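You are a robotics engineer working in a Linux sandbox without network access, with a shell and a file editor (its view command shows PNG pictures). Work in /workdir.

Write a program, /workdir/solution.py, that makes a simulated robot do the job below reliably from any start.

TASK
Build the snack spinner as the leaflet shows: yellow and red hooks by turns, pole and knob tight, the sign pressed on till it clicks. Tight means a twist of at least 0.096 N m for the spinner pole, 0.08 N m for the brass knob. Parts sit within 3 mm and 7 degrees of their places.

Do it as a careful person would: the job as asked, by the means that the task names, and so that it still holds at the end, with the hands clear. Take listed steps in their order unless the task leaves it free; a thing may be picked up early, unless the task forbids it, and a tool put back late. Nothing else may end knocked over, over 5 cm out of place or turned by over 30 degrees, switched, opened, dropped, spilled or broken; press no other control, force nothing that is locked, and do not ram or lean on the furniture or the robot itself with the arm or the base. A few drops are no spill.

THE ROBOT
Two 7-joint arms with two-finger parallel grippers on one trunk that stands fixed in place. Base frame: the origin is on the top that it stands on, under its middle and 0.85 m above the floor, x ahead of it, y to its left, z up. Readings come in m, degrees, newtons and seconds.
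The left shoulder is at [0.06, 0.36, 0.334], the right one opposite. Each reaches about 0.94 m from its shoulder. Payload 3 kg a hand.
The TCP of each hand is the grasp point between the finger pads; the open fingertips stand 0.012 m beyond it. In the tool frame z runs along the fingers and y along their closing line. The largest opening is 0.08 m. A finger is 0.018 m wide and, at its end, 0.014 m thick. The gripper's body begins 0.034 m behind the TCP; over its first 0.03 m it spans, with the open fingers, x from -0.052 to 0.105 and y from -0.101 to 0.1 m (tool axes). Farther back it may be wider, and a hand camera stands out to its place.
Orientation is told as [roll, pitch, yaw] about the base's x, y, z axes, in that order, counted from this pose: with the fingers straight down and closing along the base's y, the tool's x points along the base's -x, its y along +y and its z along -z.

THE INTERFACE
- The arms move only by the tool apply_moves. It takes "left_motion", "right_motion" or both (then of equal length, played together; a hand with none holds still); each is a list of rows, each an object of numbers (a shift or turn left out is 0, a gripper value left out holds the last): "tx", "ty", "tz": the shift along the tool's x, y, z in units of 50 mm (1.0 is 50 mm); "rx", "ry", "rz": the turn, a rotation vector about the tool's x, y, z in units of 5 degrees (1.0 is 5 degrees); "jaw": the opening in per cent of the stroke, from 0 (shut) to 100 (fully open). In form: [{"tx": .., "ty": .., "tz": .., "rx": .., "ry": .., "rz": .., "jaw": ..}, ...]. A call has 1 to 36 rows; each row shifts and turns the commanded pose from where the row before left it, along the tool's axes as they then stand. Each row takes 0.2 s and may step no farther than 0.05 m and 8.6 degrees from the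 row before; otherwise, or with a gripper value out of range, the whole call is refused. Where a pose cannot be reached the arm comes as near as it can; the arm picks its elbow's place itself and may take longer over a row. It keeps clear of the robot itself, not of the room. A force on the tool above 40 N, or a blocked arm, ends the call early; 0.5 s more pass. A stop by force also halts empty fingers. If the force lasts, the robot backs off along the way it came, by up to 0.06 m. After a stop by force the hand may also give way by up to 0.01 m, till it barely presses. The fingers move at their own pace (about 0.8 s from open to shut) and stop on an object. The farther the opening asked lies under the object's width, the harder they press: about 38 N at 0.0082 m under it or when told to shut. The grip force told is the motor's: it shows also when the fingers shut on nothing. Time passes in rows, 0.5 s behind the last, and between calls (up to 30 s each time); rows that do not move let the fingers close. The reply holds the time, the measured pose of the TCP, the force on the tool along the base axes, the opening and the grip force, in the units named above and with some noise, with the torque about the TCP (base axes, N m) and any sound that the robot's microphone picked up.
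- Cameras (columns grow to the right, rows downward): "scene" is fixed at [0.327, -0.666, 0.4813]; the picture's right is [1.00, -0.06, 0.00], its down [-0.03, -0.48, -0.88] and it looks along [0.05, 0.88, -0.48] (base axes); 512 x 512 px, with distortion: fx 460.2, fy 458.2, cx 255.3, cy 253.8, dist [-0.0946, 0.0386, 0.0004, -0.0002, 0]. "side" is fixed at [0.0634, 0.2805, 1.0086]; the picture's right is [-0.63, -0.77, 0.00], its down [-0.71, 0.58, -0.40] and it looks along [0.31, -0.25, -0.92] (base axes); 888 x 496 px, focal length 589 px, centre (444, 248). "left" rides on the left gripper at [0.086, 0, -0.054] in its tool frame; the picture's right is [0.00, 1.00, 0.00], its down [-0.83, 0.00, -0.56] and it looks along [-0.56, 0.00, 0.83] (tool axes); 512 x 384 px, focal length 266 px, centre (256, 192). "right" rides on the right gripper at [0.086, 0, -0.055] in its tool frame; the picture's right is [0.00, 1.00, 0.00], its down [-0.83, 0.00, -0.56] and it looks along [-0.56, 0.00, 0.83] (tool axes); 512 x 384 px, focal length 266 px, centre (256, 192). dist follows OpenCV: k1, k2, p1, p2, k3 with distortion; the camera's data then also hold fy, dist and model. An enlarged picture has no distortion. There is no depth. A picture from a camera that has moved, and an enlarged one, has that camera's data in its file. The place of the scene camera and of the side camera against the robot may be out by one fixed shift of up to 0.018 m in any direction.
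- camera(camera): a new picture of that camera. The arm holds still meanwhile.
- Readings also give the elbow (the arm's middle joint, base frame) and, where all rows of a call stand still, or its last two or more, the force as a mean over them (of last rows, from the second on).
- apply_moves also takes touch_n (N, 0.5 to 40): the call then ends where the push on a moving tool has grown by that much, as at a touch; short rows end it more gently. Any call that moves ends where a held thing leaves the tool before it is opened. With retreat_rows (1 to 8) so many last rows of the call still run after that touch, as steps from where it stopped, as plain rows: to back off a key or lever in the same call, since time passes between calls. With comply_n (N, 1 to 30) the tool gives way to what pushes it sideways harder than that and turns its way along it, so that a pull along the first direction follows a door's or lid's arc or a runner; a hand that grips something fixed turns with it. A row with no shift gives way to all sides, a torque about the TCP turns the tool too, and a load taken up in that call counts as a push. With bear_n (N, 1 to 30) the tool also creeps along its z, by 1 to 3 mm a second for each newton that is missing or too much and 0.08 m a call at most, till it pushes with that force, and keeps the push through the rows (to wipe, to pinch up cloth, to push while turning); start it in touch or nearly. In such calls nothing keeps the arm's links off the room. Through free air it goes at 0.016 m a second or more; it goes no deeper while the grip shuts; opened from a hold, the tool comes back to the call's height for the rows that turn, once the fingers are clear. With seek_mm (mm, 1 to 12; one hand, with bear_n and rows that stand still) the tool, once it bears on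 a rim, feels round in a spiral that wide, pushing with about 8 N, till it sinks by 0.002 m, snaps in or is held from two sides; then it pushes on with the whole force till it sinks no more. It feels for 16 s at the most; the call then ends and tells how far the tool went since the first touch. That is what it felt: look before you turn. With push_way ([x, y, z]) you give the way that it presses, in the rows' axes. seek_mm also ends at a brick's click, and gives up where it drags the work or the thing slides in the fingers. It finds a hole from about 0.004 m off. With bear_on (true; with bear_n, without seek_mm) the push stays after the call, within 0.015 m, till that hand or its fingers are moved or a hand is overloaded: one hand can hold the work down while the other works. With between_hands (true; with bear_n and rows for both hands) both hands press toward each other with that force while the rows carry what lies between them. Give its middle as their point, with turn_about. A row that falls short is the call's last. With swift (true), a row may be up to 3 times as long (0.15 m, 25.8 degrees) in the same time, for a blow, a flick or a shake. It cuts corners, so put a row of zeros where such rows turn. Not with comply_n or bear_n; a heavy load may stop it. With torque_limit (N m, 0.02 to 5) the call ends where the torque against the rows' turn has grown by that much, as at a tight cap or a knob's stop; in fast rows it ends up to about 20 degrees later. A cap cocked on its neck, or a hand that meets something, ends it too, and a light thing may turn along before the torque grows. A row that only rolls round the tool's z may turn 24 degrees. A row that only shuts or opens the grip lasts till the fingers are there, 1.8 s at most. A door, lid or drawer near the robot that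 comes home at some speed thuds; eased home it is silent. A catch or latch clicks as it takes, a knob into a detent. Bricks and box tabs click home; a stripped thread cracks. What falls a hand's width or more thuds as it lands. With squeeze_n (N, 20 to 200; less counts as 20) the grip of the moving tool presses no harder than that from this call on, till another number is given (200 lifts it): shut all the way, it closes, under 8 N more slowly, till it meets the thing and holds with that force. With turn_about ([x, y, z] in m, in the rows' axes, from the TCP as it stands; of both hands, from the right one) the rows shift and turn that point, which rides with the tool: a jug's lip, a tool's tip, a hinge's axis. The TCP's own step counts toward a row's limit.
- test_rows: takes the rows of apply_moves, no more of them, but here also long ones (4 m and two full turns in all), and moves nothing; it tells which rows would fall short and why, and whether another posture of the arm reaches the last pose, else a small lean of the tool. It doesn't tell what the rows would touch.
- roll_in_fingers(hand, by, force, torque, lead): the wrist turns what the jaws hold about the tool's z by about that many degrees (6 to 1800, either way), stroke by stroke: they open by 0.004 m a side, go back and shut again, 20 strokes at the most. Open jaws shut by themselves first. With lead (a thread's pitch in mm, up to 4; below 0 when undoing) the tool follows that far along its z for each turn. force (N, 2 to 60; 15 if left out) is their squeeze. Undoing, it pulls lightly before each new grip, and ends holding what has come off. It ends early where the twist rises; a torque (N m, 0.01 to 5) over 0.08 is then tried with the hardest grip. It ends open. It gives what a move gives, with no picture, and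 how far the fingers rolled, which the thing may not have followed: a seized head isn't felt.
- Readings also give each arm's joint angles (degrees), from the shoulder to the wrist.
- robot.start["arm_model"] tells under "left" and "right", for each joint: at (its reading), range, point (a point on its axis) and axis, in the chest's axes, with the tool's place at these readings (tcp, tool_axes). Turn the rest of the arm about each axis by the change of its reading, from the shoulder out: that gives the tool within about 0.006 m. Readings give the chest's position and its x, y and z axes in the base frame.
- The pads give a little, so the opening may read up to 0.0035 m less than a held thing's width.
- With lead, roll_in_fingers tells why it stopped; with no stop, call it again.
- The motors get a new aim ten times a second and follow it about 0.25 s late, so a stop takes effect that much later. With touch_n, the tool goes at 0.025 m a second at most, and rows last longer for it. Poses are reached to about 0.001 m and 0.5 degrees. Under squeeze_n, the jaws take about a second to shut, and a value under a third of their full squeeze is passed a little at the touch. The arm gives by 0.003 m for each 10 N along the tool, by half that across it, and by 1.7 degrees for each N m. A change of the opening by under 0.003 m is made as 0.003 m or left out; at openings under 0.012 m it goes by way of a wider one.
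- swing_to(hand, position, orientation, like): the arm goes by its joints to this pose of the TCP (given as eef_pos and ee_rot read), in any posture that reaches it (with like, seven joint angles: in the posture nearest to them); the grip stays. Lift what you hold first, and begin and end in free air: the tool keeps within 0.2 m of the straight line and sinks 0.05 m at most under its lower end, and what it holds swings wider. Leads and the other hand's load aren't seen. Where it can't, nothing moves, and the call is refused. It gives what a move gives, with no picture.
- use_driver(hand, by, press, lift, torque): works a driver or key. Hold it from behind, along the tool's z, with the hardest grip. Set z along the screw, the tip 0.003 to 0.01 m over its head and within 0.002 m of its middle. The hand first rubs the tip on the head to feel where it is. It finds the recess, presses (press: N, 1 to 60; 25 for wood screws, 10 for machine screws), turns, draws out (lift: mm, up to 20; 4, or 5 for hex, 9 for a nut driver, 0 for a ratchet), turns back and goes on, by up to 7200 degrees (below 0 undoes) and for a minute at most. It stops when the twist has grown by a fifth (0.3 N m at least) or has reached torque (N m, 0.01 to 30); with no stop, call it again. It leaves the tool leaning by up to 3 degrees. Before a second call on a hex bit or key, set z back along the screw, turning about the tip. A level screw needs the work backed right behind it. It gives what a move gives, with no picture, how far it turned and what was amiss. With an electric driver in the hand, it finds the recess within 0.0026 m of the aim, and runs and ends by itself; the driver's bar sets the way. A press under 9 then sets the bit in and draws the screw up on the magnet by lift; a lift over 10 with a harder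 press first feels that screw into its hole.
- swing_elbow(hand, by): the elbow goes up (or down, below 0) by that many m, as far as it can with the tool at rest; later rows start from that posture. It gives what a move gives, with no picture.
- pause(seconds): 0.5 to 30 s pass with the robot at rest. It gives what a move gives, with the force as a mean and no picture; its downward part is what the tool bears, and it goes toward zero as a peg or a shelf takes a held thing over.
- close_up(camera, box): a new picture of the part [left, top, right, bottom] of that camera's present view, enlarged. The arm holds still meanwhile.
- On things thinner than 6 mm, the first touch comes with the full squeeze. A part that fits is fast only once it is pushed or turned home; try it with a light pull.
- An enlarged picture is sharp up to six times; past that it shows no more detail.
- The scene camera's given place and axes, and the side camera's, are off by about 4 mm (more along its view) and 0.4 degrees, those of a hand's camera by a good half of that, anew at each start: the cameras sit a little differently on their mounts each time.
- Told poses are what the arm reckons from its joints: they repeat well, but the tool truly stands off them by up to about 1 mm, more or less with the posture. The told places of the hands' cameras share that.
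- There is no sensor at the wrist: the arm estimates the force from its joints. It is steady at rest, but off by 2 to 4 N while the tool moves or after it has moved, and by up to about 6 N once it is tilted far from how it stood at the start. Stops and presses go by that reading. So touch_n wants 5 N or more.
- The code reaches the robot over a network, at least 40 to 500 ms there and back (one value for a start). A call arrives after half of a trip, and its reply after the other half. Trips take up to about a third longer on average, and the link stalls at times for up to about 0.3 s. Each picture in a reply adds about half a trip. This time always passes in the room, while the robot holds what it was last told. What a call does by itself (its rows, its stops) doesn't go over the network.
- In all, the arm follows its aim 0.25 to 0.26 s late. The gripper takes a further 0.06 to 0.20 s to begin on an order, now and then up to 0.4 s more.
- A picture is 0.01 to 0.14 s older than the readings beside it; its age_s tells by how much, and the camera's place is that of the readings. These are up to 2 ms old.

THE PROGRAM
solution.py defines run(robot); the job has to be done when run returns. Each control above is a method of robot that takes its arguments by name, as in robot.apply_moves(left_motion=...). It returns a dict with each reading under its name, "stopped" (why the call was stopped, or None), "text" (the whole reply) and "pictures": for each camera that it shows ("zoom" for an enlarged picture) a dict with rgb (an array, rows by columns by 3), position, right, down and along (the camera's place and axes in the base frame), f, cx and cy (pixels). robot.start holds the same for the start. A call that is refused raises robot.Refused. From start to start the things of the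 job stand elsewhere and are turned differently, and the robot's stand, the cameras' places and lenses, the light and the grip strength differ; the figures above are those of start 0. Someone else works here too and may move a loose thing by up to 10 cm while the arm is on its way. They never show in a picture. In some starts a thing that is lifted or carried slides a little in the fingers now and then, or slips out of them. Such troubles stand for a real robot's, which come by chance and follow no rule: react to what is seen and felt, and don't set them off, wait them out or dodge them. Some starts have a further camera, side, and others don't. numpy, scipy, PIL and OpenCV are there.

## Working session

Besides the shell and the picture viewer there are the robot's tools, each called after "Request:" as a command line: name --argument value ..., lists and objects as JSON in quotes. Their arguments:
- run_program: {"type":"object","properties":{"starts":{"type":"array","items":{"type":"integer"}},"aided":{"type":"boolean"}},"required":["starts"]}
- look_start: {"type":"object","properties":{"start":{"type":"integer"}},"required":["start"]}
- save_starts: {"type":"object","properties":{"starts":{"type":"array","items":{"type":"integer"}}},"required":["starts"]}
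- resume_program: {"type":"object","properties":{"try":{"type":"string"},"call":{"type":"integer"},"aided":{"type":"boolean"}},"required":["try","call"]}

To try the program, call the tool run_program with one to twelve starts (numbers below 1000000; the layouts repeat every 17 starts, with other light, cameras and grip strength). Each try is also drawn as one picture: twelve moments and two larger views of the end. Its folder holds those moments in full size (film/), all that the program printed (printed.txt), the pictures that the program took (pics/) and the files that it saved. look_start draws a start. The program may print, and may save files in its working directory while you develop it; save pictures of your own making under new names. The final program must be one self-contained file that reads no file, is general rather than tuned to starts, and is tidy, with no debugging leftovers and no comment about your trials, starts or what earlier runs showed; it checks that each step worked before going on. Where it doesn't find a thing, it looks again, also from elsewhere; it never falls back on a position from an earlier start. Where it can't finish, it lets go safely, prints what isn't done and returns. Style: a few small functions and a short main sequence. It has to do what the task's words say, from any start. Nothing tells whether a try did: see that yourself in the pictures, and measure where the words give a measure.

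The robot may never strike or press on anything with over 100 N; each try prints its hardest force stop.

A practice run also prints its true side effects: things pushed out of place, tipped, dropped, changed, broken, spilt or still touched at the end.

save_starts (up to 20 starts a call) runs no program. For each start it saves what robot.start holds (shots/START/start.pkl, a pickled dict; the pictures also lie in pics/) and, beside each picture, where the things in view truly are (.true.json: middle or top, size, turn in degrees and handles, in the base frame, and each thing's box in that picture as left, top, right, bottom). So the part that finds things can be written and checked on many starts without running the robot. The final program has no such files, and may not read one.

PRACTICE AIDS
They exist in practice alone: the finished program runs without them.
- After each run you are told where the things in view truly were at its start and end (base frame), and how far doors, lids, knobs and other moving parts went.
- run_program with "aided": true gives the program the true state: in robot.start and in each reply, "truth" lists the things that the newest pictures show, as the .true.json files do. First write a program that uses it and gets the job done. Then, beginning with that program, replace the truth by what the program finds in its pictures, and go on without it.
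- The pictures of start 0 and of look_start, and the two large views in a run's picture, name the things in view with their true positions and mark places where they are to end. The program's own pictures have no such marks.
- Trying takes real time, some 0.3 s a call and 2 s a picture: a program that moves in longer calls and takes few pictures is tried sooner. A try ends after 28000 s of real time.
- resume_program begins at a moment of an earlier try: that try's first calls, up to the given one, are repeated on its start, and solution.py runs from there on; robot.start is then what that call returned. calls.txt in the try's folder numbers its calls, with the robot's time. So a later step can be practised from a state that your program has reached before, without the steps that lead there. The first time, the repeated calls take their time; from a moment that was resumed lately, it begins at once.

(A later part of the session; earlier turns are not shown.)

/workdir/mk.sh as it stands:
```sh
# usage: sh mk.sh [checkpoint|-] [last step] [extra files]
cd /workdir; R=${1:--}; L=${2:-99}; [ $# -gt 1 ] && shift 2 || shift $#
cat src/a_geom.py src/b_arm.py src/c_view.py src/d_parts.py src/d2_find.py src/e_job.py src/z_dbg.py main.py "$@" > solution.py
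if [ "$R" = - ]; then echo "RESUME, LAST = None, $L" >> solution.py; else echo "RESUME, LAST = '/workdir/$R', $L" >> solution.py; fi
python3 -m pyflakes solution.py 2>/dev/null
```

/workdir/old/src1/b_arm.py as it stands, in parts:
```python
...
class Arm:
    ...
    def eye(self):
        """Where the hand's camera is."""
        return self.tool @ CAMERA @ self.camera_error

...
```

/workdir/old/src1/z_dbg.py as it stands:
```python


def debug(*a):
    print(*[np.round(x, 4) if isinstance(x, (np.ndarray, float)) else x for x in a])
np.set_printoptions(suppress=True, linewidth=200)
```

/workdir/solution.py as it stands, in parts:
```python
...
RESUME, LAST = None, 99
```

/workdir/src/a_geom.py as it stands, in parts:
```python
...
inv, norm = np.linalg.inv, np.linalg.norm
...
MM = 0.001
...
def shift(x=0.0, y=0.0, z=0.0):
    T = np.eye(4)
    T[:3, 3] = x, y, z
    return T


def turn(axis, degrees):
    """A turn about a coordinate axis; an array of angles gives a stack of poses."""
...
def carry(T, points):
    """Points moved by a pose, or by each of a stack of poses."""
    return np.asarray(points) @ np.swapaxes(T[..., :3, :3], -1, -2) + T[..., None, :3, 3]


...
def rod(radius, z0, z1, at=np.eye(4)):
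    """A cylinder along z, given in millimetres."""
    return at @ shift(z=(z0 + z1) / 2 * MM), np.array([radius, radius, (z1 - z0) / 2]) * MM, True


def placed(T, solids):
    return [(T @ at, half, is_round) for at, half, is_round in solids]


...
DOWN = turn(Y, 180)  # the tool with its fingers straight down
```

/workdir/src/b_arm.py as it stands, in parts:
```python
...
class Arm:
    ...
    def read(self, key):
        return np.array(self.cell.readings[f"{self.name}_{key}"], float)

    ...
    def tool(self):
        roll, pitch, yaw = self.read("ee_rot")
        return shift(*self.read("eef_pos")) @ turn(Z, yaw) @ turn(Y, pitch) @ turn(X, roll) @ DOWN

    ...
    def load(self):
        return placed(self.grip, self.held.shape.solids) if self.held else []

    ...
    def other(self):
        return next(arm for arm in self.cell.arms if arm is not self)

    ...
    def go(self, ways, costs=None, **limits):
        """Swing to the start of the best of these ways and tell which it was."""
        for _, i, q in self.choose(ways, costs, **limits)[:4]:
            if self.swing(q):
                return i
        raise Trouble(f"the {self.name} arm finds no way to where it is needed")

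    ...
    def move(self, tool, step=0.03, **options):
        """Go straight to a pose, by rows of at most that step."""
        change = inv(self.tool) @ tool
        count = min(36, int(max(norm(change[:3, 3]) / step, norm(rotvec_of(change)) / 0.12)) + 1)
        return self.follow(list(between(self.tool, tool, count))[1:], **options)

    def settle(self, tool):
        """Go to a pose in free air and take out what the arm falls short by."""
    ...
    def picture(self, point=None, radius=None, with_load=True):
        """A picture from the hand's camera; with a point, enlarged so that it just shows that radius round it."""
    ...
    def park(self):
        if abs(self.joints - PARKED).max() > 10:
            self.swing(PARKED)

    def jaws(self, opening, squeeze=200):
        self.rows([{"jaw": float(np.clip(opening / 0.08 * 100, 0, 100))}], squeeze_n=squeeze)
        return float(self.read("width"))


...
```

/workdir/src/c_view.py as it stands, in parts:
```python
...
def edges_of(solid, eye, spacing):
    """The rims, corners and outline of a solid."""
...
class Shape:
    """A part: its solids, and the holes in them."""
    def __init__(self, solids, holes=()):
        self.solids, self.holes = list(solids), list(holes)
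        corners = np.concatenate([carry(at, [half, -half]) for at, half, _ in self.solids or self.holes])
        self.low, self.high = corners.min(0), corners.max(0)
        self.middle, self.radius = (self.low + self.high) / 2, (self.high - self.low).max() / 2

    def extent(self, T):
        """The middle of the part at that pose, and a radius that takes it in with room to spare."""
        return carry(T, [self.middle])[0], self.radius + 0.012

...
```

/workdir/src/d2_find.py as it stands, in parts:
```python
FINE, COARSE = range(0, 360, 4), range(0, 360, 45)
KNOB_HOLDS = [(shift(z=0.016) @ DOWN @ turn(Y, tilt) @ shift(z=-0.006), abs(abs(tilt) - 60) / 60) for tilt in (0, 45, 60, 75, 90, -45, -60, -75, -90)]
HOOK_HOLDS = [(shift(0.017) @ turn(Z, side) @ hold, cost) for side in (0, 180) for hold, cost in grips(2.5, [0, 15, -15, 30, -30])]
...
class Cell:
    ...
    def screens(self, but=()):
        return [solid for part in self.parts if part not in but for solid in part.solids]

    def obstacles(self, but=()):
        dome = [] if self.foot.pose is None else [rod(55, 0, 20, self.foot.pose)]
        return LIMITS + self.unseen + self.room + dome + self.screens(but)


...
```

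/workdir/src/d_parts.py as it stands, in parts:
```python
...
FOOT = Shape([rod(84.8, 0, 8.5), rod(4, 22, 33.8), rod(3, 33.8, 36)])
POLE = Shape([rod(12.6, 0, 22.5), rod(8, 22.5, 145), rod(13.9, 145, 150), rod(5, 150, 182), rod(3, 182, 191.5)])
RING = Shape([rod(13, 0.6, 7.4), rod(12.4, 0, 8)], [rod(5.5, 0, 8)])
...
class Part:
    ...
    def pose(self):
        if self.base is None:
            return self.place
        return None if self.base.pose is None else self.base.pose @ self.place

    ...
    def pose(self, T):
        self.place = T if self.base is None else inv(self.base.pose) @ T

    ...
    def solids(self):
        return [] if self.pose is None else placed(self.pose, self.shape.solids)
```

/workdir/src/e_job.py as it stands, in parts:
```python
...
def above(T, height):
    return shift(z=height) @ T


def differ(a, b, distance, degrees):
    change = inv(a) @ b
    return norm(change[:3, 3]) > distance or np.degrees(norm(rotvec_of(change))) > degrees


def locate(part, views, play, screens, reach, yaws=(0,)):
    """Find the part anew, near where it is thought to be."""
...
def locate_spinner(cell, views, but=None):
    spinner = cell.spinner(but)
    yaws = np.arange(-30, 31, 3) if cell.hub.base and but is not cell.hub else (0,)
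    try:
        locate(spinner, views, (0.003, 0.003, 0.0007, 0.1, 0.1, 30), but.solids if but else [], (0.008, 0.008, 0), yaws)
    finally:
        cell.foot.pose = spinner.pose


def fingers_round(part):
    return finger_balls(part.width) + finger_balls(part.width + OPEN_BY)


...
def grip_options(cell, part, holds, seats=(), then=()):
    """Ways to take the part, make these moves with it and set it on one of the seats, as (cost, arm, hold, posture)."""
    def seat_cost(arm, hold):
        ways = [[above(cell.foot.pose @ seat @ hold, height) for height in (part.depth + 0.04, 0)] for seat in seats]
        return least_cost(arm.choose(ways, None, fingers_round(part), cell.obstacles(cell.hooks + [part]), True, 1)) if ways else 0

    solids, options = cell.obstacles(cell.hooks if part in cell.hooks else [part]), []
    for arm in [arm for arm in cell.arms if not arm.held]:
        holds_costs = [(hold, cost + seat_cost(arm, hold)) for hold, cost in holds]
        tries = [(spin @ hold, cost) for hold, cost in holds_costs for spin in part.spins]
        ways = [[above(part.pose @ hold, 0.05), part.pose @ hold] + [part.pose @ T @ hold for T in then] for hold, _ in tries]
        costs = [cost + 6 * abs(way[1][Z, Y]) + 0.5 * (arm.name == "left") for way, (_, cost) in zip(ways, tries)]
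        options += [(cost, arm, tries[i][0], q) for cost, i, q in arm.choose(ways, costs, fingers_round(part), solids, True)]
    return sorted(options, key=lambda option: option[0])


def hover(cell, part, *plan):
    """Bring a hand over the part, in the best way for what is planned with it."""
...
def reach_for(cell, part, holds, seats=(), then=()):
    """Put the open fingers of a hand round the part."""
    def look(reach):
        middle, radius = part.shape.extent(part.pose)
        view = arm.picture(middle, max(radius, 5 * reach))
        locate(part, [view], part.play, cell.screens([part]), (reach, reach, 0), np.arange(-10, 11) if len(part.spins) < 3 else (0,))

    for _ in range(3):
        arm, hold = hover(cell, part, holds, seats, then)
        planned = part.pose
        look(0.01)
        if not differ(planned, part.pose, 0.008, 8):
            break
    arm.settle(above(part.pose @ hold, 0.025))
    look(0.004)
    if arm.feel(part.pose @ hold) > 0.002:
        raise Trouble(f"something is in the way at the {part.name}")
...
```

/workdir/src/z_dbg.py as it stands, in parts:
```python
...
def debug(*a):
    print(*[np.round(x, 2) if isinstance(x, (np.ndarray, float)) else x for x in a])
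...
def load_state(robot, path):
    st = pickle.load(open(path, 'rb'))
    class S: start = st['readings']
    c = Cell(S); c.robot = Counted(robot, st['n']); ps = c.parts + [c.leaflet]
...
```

View /tmp/m.png

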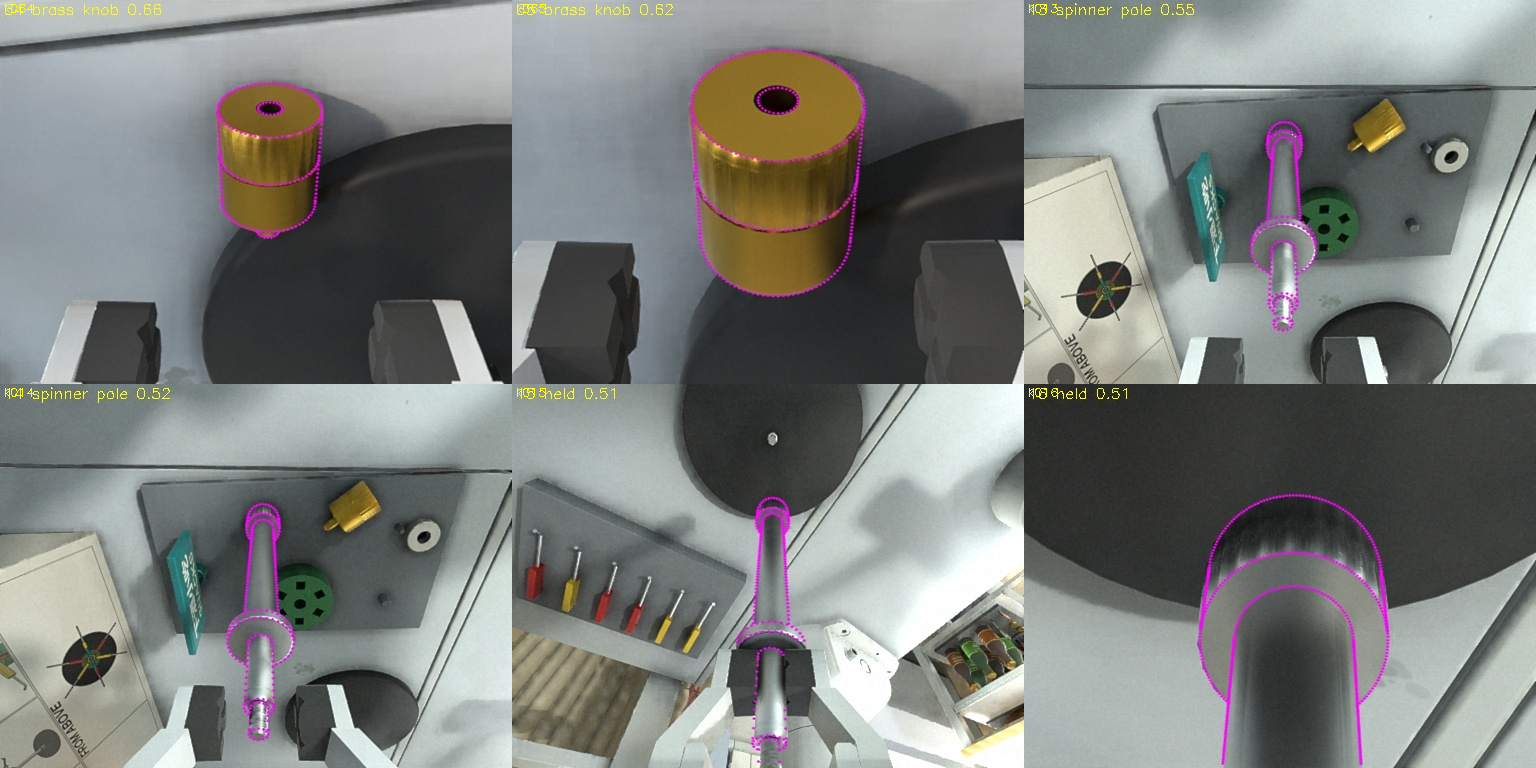

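```bash
cd /workdir && cat > x1.py <<'EOF'
def run(robot):
    cell, _ = load_state(robot, RESUME)
    arm = cell.arms[0]; arm.other.park(); arm.jaws(0)
    F = shift(0.313, 0.119) @ turn(Z, -45)
    arm.go([[F @ shift(0.1, 0, 0.07) @ DOWN]])
    for r in (100, 83, 80, 77, 74, 70, 65, 60, 50, 40, 30, 20):
        T = F @ shift((r + 9) * MM, 0, 0.04) @ DOWN
        arm.move(T); arm.settle(T); free = arm.push
        while arm.push - free < 6: arm.move(above(arm.tool, -0.0015 if arm.tool[Z, 3] > 0.03 else -0.001))
        debug(r, (inv(F) @ arm.tool)[:3, 3] * 1000 - [9, 0, 12], arm.read("ft_force"))
        arm.move(above(arm.tool, 0.02))
EOF
sh mk.sh runs/044_start0/ck0.pkl 99 x1.py; grep checkpoint runs/044_start0/printed.txt; python3 - <<'EOF'
import json,glob
t=json.load(open(glob.glob('/workdir/shots/9/pics/*scene.true.json')[0]))
for x in t['things']:
    if x['name'] in('bearing ring','brass knob','spinner hub'): print(x)
EOF
```

```text
== checkpoint 0 call 36 t 38.3
== checkpoint 1 call 153 t 205.4
== checkpoint 2 call 238 t 315.7
== checkpoint 3 call 291 t 375.8
{'name': 'bearing ring', 'centre': [0.483, -0.134, 0.011], 'size': [0.026, 0.025, 0.008], 'yaw': -180.0, 'tilt': 39, 'foot_top_z': [-0.002, 0.024], 'box': [368, 362, 381, 378]}
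{'name': 'spinner hub', 'centre': [0.35, -0.07, 0.02], 'size': [0.058, 0.058, 0.022], 'yaw': 103.0, 'tilt': 19, 'foot_top_z': [-0.003, 0.043], 'box': [265, 336, 301, 363]}
{'name': 'brass knob', 'centre': [0.27, -0.162, 0.023], 'size': [0.026, 0.026, 0.041], 'yaw': 95.0, 'tilt': 91, 'foot_top_z': [0.007, 0.038], 'box': [226, 384, 256, 405]}
```

Request:
resume_program --try "044_start0" --call 36

```text
start 0: the program crashed; ended at 62 s after 0 calls; force stops 0; side effects: none; picture: runs/045_start0/film.png
truly, at the start (base frame, m): spinner foot middle [0.313, 0.119, 0.018], turned -63.0 degrees; bearing ring middle [0.206, -0.225, 0.004], turned 179.0 degrees; spinner hub middle [0.375, -0.047, 0.019], turned -82.0 degrees; yellow hook middle [0.245, 0.354, 0.023], turned -90.0 degrees; yellow hook middle [0.285, 0.354, 0.023], turned -90.0 degrees; red hook middle [0.325, 0.354, 0.023], turned -90.0 degrees; red hook middle [0.365, 0.354, 0.023], turned -90.0 degrees; yellow hook middle [0.405, 0.354, 0.023], turned -90.0 degrees; red hook middle [0.445, 0.354, 0.023], turned -90.0 degrees; spinner pole middle [0.392, -0.176, 0.106], turned -88.0 degrees; brass knob middle [0.23, 0.065, 0.013], turned 87.0 degrees; snack sign middle [0.45, -0.128, 0.042], turned -88.0 degrees; spinner leaflet middle [0.613, 0.038, 0.133], turned -94.0 degrees; right curtain middle [0.175, 0.723, 0.359], slid to 0.6446 (shut 0.0, open 0.806); bean packet middle [0.18, 0.59, 0.06], turned -90.0 degrees; hook board middle [0.345, 0.35, 0.011], turned -90.0 degrees
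truly, at the end (base frame, m): spinner foot middle [0.313, 0.119, 0.018], turned -63.0 degrees; bearing ring middle [0.206, -0.225, 0.004], turned 179.0 degrees; spinner hub middle [0.375, -0.047, 0.019], turned -82.0 degrees; yellow hook middle [0.245, 0.354, 0.023], turned -90.0 degrees; yellow hook middle [0.285, 0.354, 0.023], turned -90.0 degrees; red hook middle [0.325, 0.354, 0.023], turned -90.0 degrees; red hook middle [0.365, 0.354, 0.023], turned -90.0 degrees; yellow hook middle [0.405, 0.354, 0.023], turned -90.0 degrees; red hook middle [0.445, 0.354, 0.023], turned -90.0 degrees; spinner pole middle [0.392, -0.176, 0.106], turned -88.0 degrees; brass knob middle [0.23, 0.065, 0.013], turned 87.0 degrees; snack sign middle [0.45, -0.128, 0.042], turned -88.0 degrees; hook board middle [0.345, 0.35, 0.011], turned -90.0 degrees; crown cap middle [0.392, -0.351, 0.273], turned -76.0 degrees; crown cap middle [0.421, -0.485, 0.273], turned -98.0 degrees; crown cap middle [0.49, -0.343, 0.273], turned -52.0 degrees
truly, parts that move: right curtain slides from 0 (shut) to 806 (open) mm: 644.6 at the start, 644.6 to 644.6 on the way, 644.6 at the end; ring pull turns from 0 (shut) to 85 (open) degrees: -0 at the start, -0 to -0 on the way, -0 at the end
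Traceback (most recent call last):
  File "solution.py", line 1313, in run
    cell, _ = load_state(robot, RESUME)
              ~~~~~~~~~~^^^^^^^^^^^^^^^
  File "solution.py", line 1287, in load_state
    c = Cell(S); c.robot = Counted(robot, st['n']); ps = c.parts + [c.leaflet]
  File "solution.py", line 758, in __init__
    self.arms = [Arm(self, "right"), Arm(self, "left")]
                 ~~~^^^^^^^^^^^^^^^
  File "solution.py", line 170, in __init__
    self.first_picture, self.camera_error = cell.readings["pictures"][name], np.eye(4)
                                            ~~~~~~~~~~~~~~~~~~~~~~~~~^^^^^^
KeyError: 'right'
```

```bash
cd /workdir && wc -l src/*.py && python3 - <<'EOF'
p='src/z_dbg.py'; s=open(p).read()
s=s.replace("class S: start = st['readings']","class S: start = dict(st['readings'], pictures=dict(left=None, right=None))")
open(p,'w').write(s)
EOF
sh mk.sh runs/044_start0/ck0.pkl 99 x1.py
```

```text
   95 src/a_geom.py
  351 src/b_arm.py
  239 src/c_view.py
  171 src/d2_find.py
   59 src/d_parts.py
  333 src/e_job.py
   44 src/z_dbg.py
 1292 total
```

Request:
resume_program --try "044_start0" --call 36

```text
start 0: the program ran to its end; ended at 244 s after 228 calls; force stops 0; side effects: none; picture: runs/046_start0/film.png
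truly, at the start (base frame, m): spinner foot middle [0.313, 0.119, 0.018], turned -63.0 degrees; bearing ring middle [0.206, -0.225, 0.004], turned 179.0 degrees; spinner hub middle [0.375, -0.047, 0.019], turned -82.0 degrees; yellow hook middle [0.245, 0.354, 0.023], turned -90.0 degrees; yellow hook middle [0.285, 0.354, 0.023], turned -90.0 degrees; red hook middle [0.325, 0.354, 0.023], turned -90.0 degrees; red hook middle [0.365, 0.354, 0.023], turned -90.0 degrees; yellow hook middle [0.405, 0.354, 0.023], turned -90.0 degrees; red hook middle [0.445, 0.354, 0.023], turned -90.0 degrees; spinner pole middle [0.392, -0.176, 0.106], turned -88.0 degrees; brass knob middle [0.23, 0.065, 0.013], turned 87.0 degrees; snack sign middle [0.45, -0.128, 0.042], turned -88.0 degrees; spinner leaflet middle [0.613, 0.038, 0.133], turned -94.0 degrees; right curtain middle [0.175, 0.723, 0.359], slid to 0.6446 (shut 0.0, open 0.806); bean packet middle [0.18, 0.59, 0.06], turned -90.0 degrees; hook board middle [0.345, 0.35, 0.011], turned -90.0 degrees
truly, at the end (base frame, m): spinner foot middle [0.313, 0.119, 0.018], turned -63.0 degrees; bearing ring middle [0.206, -0.225, 0.004], turned 179.0 degrees; spinner hub middle [0.375, -0.047, 0.019], turned -82.0 degrees; yellow hook middle [0.245, 0.354, 0.023], turned -90.0 degrees; yellow hook middle [0.285, 0.354, 0.023], turned -90.0 degrees; red hook middle [0.325, 0.354, 0.023], turned -90.0 degrees; red hook middle [0.365, 0.354, 0.023], turned -90.0 degrees; yellow hook middle [0.405, 0.354, 0.023], turned -90.0 degrees; red hook middle [0.445, 0.354, 0.023], turned -90.0 degrees; spinner pole middle [0.392, -0.176, 0.106], turned -88.0 degrees; brass knob middle [0.23, 0.065, 0.013], turned 87.0 degrees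; snack sign middle [0.45, -0.128, 0.042], turned -88.0 degrees; pole board middle [0.36, -0.132, 0.011], turned -88.0 degrees; hook board middle [0.345, 0.35, 0.011], turned -90.0 degrees; spinner leaflet middle [0.613, 0.038, 0.133], turned -94.0 degrees
truly, parts that move: right curtain slides from 0 (shut) to 806 (open) mm: 644.6 at the start, 644.6 to 644.6 on the way, 644.6 at the end
refused left [  5. -29.   3. 136.   5.  99.   7.] [  0. -60.   0. 125.   0.  85. -45.]
100 [99.54  0.49 -0.1 ] [-1.8 -3.9  9.5]
83 [83.91  0.71 10.3 ] [ 1.6 -3.4  7.9]
80 [80.17  0.49 12.4 ] [-1.3 -1.9  8.8]
77 [76.84 -0.14 12.9 ] [-0.1 -0.9  6.6]
74 [73.8   0.21 13.4 ] [-0.1 -2.1  8.8]
70 [70.76 -0.14 13.9 ] [-0.5 -1.7  8.6]
65 [64.68  0.71 14.7 ] [-0.5 -1.5  8.2]
60 [60.08  0.49 15.3 ] [-1.8 -1.9  8.7]
50 [50.33  0.78 16.9 ] [-2.4 -3.4  8.8]
40 [40.36  0.28 18.2 ] [-0.7 -2.3 11. ]
30 [30.03  0.57 19.6 ] [ 0.2 -1.1  6.4]
20 [19.14  0.   21.1 ] [ 0.6 -2.4  6.8]
```

```bash
cd /workdir && python3 - <<'EOF'
p='src/d2_find.py'; s=open(p).read()
s=s.replace('''        dome = [] if self.foot.pose is None else [rod(55, 0, 20, self.foot.pose)]
''','''        dome = [] if self.foot.pose is None else placed(self.foot.pose, DOME)
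''')
s=s.replace('''KNOB_HOLDS = [(shift(z=0.016) @ DOWN @ turn(Y, tilt) @ shift(z=-0.006), abs(abs(tilt) - 60) / 60) for tilt in (0, 45, 60, 75, 90, -45, -60, -75, -90)]''',
'''KNOB_HOLDS = [(shift(z=z) @ DOWN @ turn(Y, side * tilt) @ shift(z=-back), abs(tilt - 60) / 60 + 300 * (back - 0.006)) for side in (1, -1)
              for tilt, z, back in ((0, 0.012, 0.006), (45, 0.016, 0.006), (60, 0.016, 0.006), (75, 0.016, 0.006), (90, 0.016, 0.006), (90, 0.013, 0.009))]''')
open(p,'w').write(s)
p='src/d_parts.py'; s=open(p).read()
s=s.replace('''POLE = Shape(''','''DOME = [rod(84.8, 0, 10.5), rod(81.5, 0, 13.3), rod(73, 0, 15.3), rod(60, 0, 22)]  # the foot as the fingers meet it
POLE = Shape(''')
open(p,'w').write(s)
p='src/c_view.py'; s=open(p).read()
s=s.replace('''        corners = np.concatenate([carry(at, [half, -half]) for at, half, _ in self.solids or self.holes])
        self.low, self.high = corners.min(0), corners.max(0)
''','''        corners = np.concatenate([carry(at, [half, -half]) for at, half, _ in self.solids or self.holes])
        self.low, self.high = corners.min(0), corners.max(0)
''')
open(p,'w').write(s)
p='src/e_job.py'; s=open(p).read()
s=s.replace('''    yaws = np.arange(-30, 31, 3) if cell.hub.base and but is not cell.hub else (0,)
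    try:
        locate(spinner, views, (0.003, 0.003, 0.0007, 0.1, 0.1, 30), but.solids if but else [], (0.008, 0.008, 0), yaws)
''','''    yaw = 30 if cell.hub.base and but is not cell.hub else 0.001
    try:
        locate(spinner, views, (0.003, 0.003, 0.0007, 0.1, 0.1, yaw), but.solids if but else [], (0.008, 0.008, 0), np.arange(-yaw, yaw, 3))
''')
s=s.replace('''def fingers_round(part):''','''def rested(cell, part, eye):
    """The part's pose, drawn along the line of sight until it just stands on the table or a board."""
    points = carry(part.pose, np.concatenate([edges_of(solid, np.zeros(3), 0.003)[:, :3] for solid in part.shape.solids]))
    points = points[points[:, Z] > part.pose[Z, 3] - 0.005] if part.base is cell.hook_board else points
    ground = np.zeros(len(points))
    for at, half, _ in (board.solids[0] for board in (cell.part_board, cell.hook_board)):
        ground[(abs(carry(inv(at), points)) < half - 0.004)[:, :2].all(1)] = at[Z, 3] + half[Z]
    sunk, sight = (ground - points[:, Z]).max(), eye - part.pose[:3, 3]
    return shift(*sight / sight[Z] * sunk) @ part.pose if -0.003 < sunk < 0.008 else part.pose


def fingers_round(part):''')
s=s.replace('''    solids, options = cell.obstacles(cell.hooks if part in cell.hooks else [part]), []
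''','''    solids, options = cell.obstacles(cell.hooks if part in cell.hooks else [part]), []
    at = rested(cell, part, (0.3, 0.1, 9))
''')
s=s.replace('''ways = [[above(part.pose @ hold, 0.05), part.pose @ hold] + [part.pose @ T @ hold for T in then] for hold, _ in tries]''','''ways = [[above(at @ hold, 0.05), at @ hold] + [at @ T @ hold for T in then] for hold, _ in tries]''')
s=s.replace('''    def look(reach):
        middle, radius = part.shape.extent(part.pose)
        view = arm.picture(middle, max(radius, 5 * reach))
        locate(part, [view], part.play, cell.screens([part]), (reach, reach, 0), np.arange(-10, 11) if len(part.spins) < 3 else (0,))

    for _ in range(3):
        arm, hold = hover(cell, part, holds, seats, then)
        planned = part.pose
        look(0.01)
        if not differ(planned, part.pose, 0.008, 8):
            break
    arm.settle(above(part.pose @ hold, 0.025))
    look(0.004)
''','''    def look(views, reach):
        locate(part, views, part.play, cell.screens([part]), (reach, reach, 0), np.arange(-10, 11) if len(part.spins) < 3 else (0,))
        was = part.pose; part.pose = rested(cell, part, views[-1].eye[:3, 3]); debug("   rested", (part.pose - was)[:3, 3] * 1000)

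    for _ in range(3):
        arm, hold = hover(cell, part, holds, seats, then)
        planned, (middle, radius) = part.pose, part.shape.extent(part.pose)
        views = [arm.picture(middle, max(radius, 0.05))]
        look(views, 0.01)
        if not differ(planned, part.pose, 0.005, 6):
            break
    arm.settle(above(part.pose @ hold, 0.025))
    look(views + [arm.picture((part.pose @ hold @ (0, 0, 0.008, 1))[:3], part.width / 2 + 0.022)], 0.002)
''')
open(p,'w').write(s)
EOF
sh mk.sh - 0; python3 -c "import solution"
```

```text
(no output)
```

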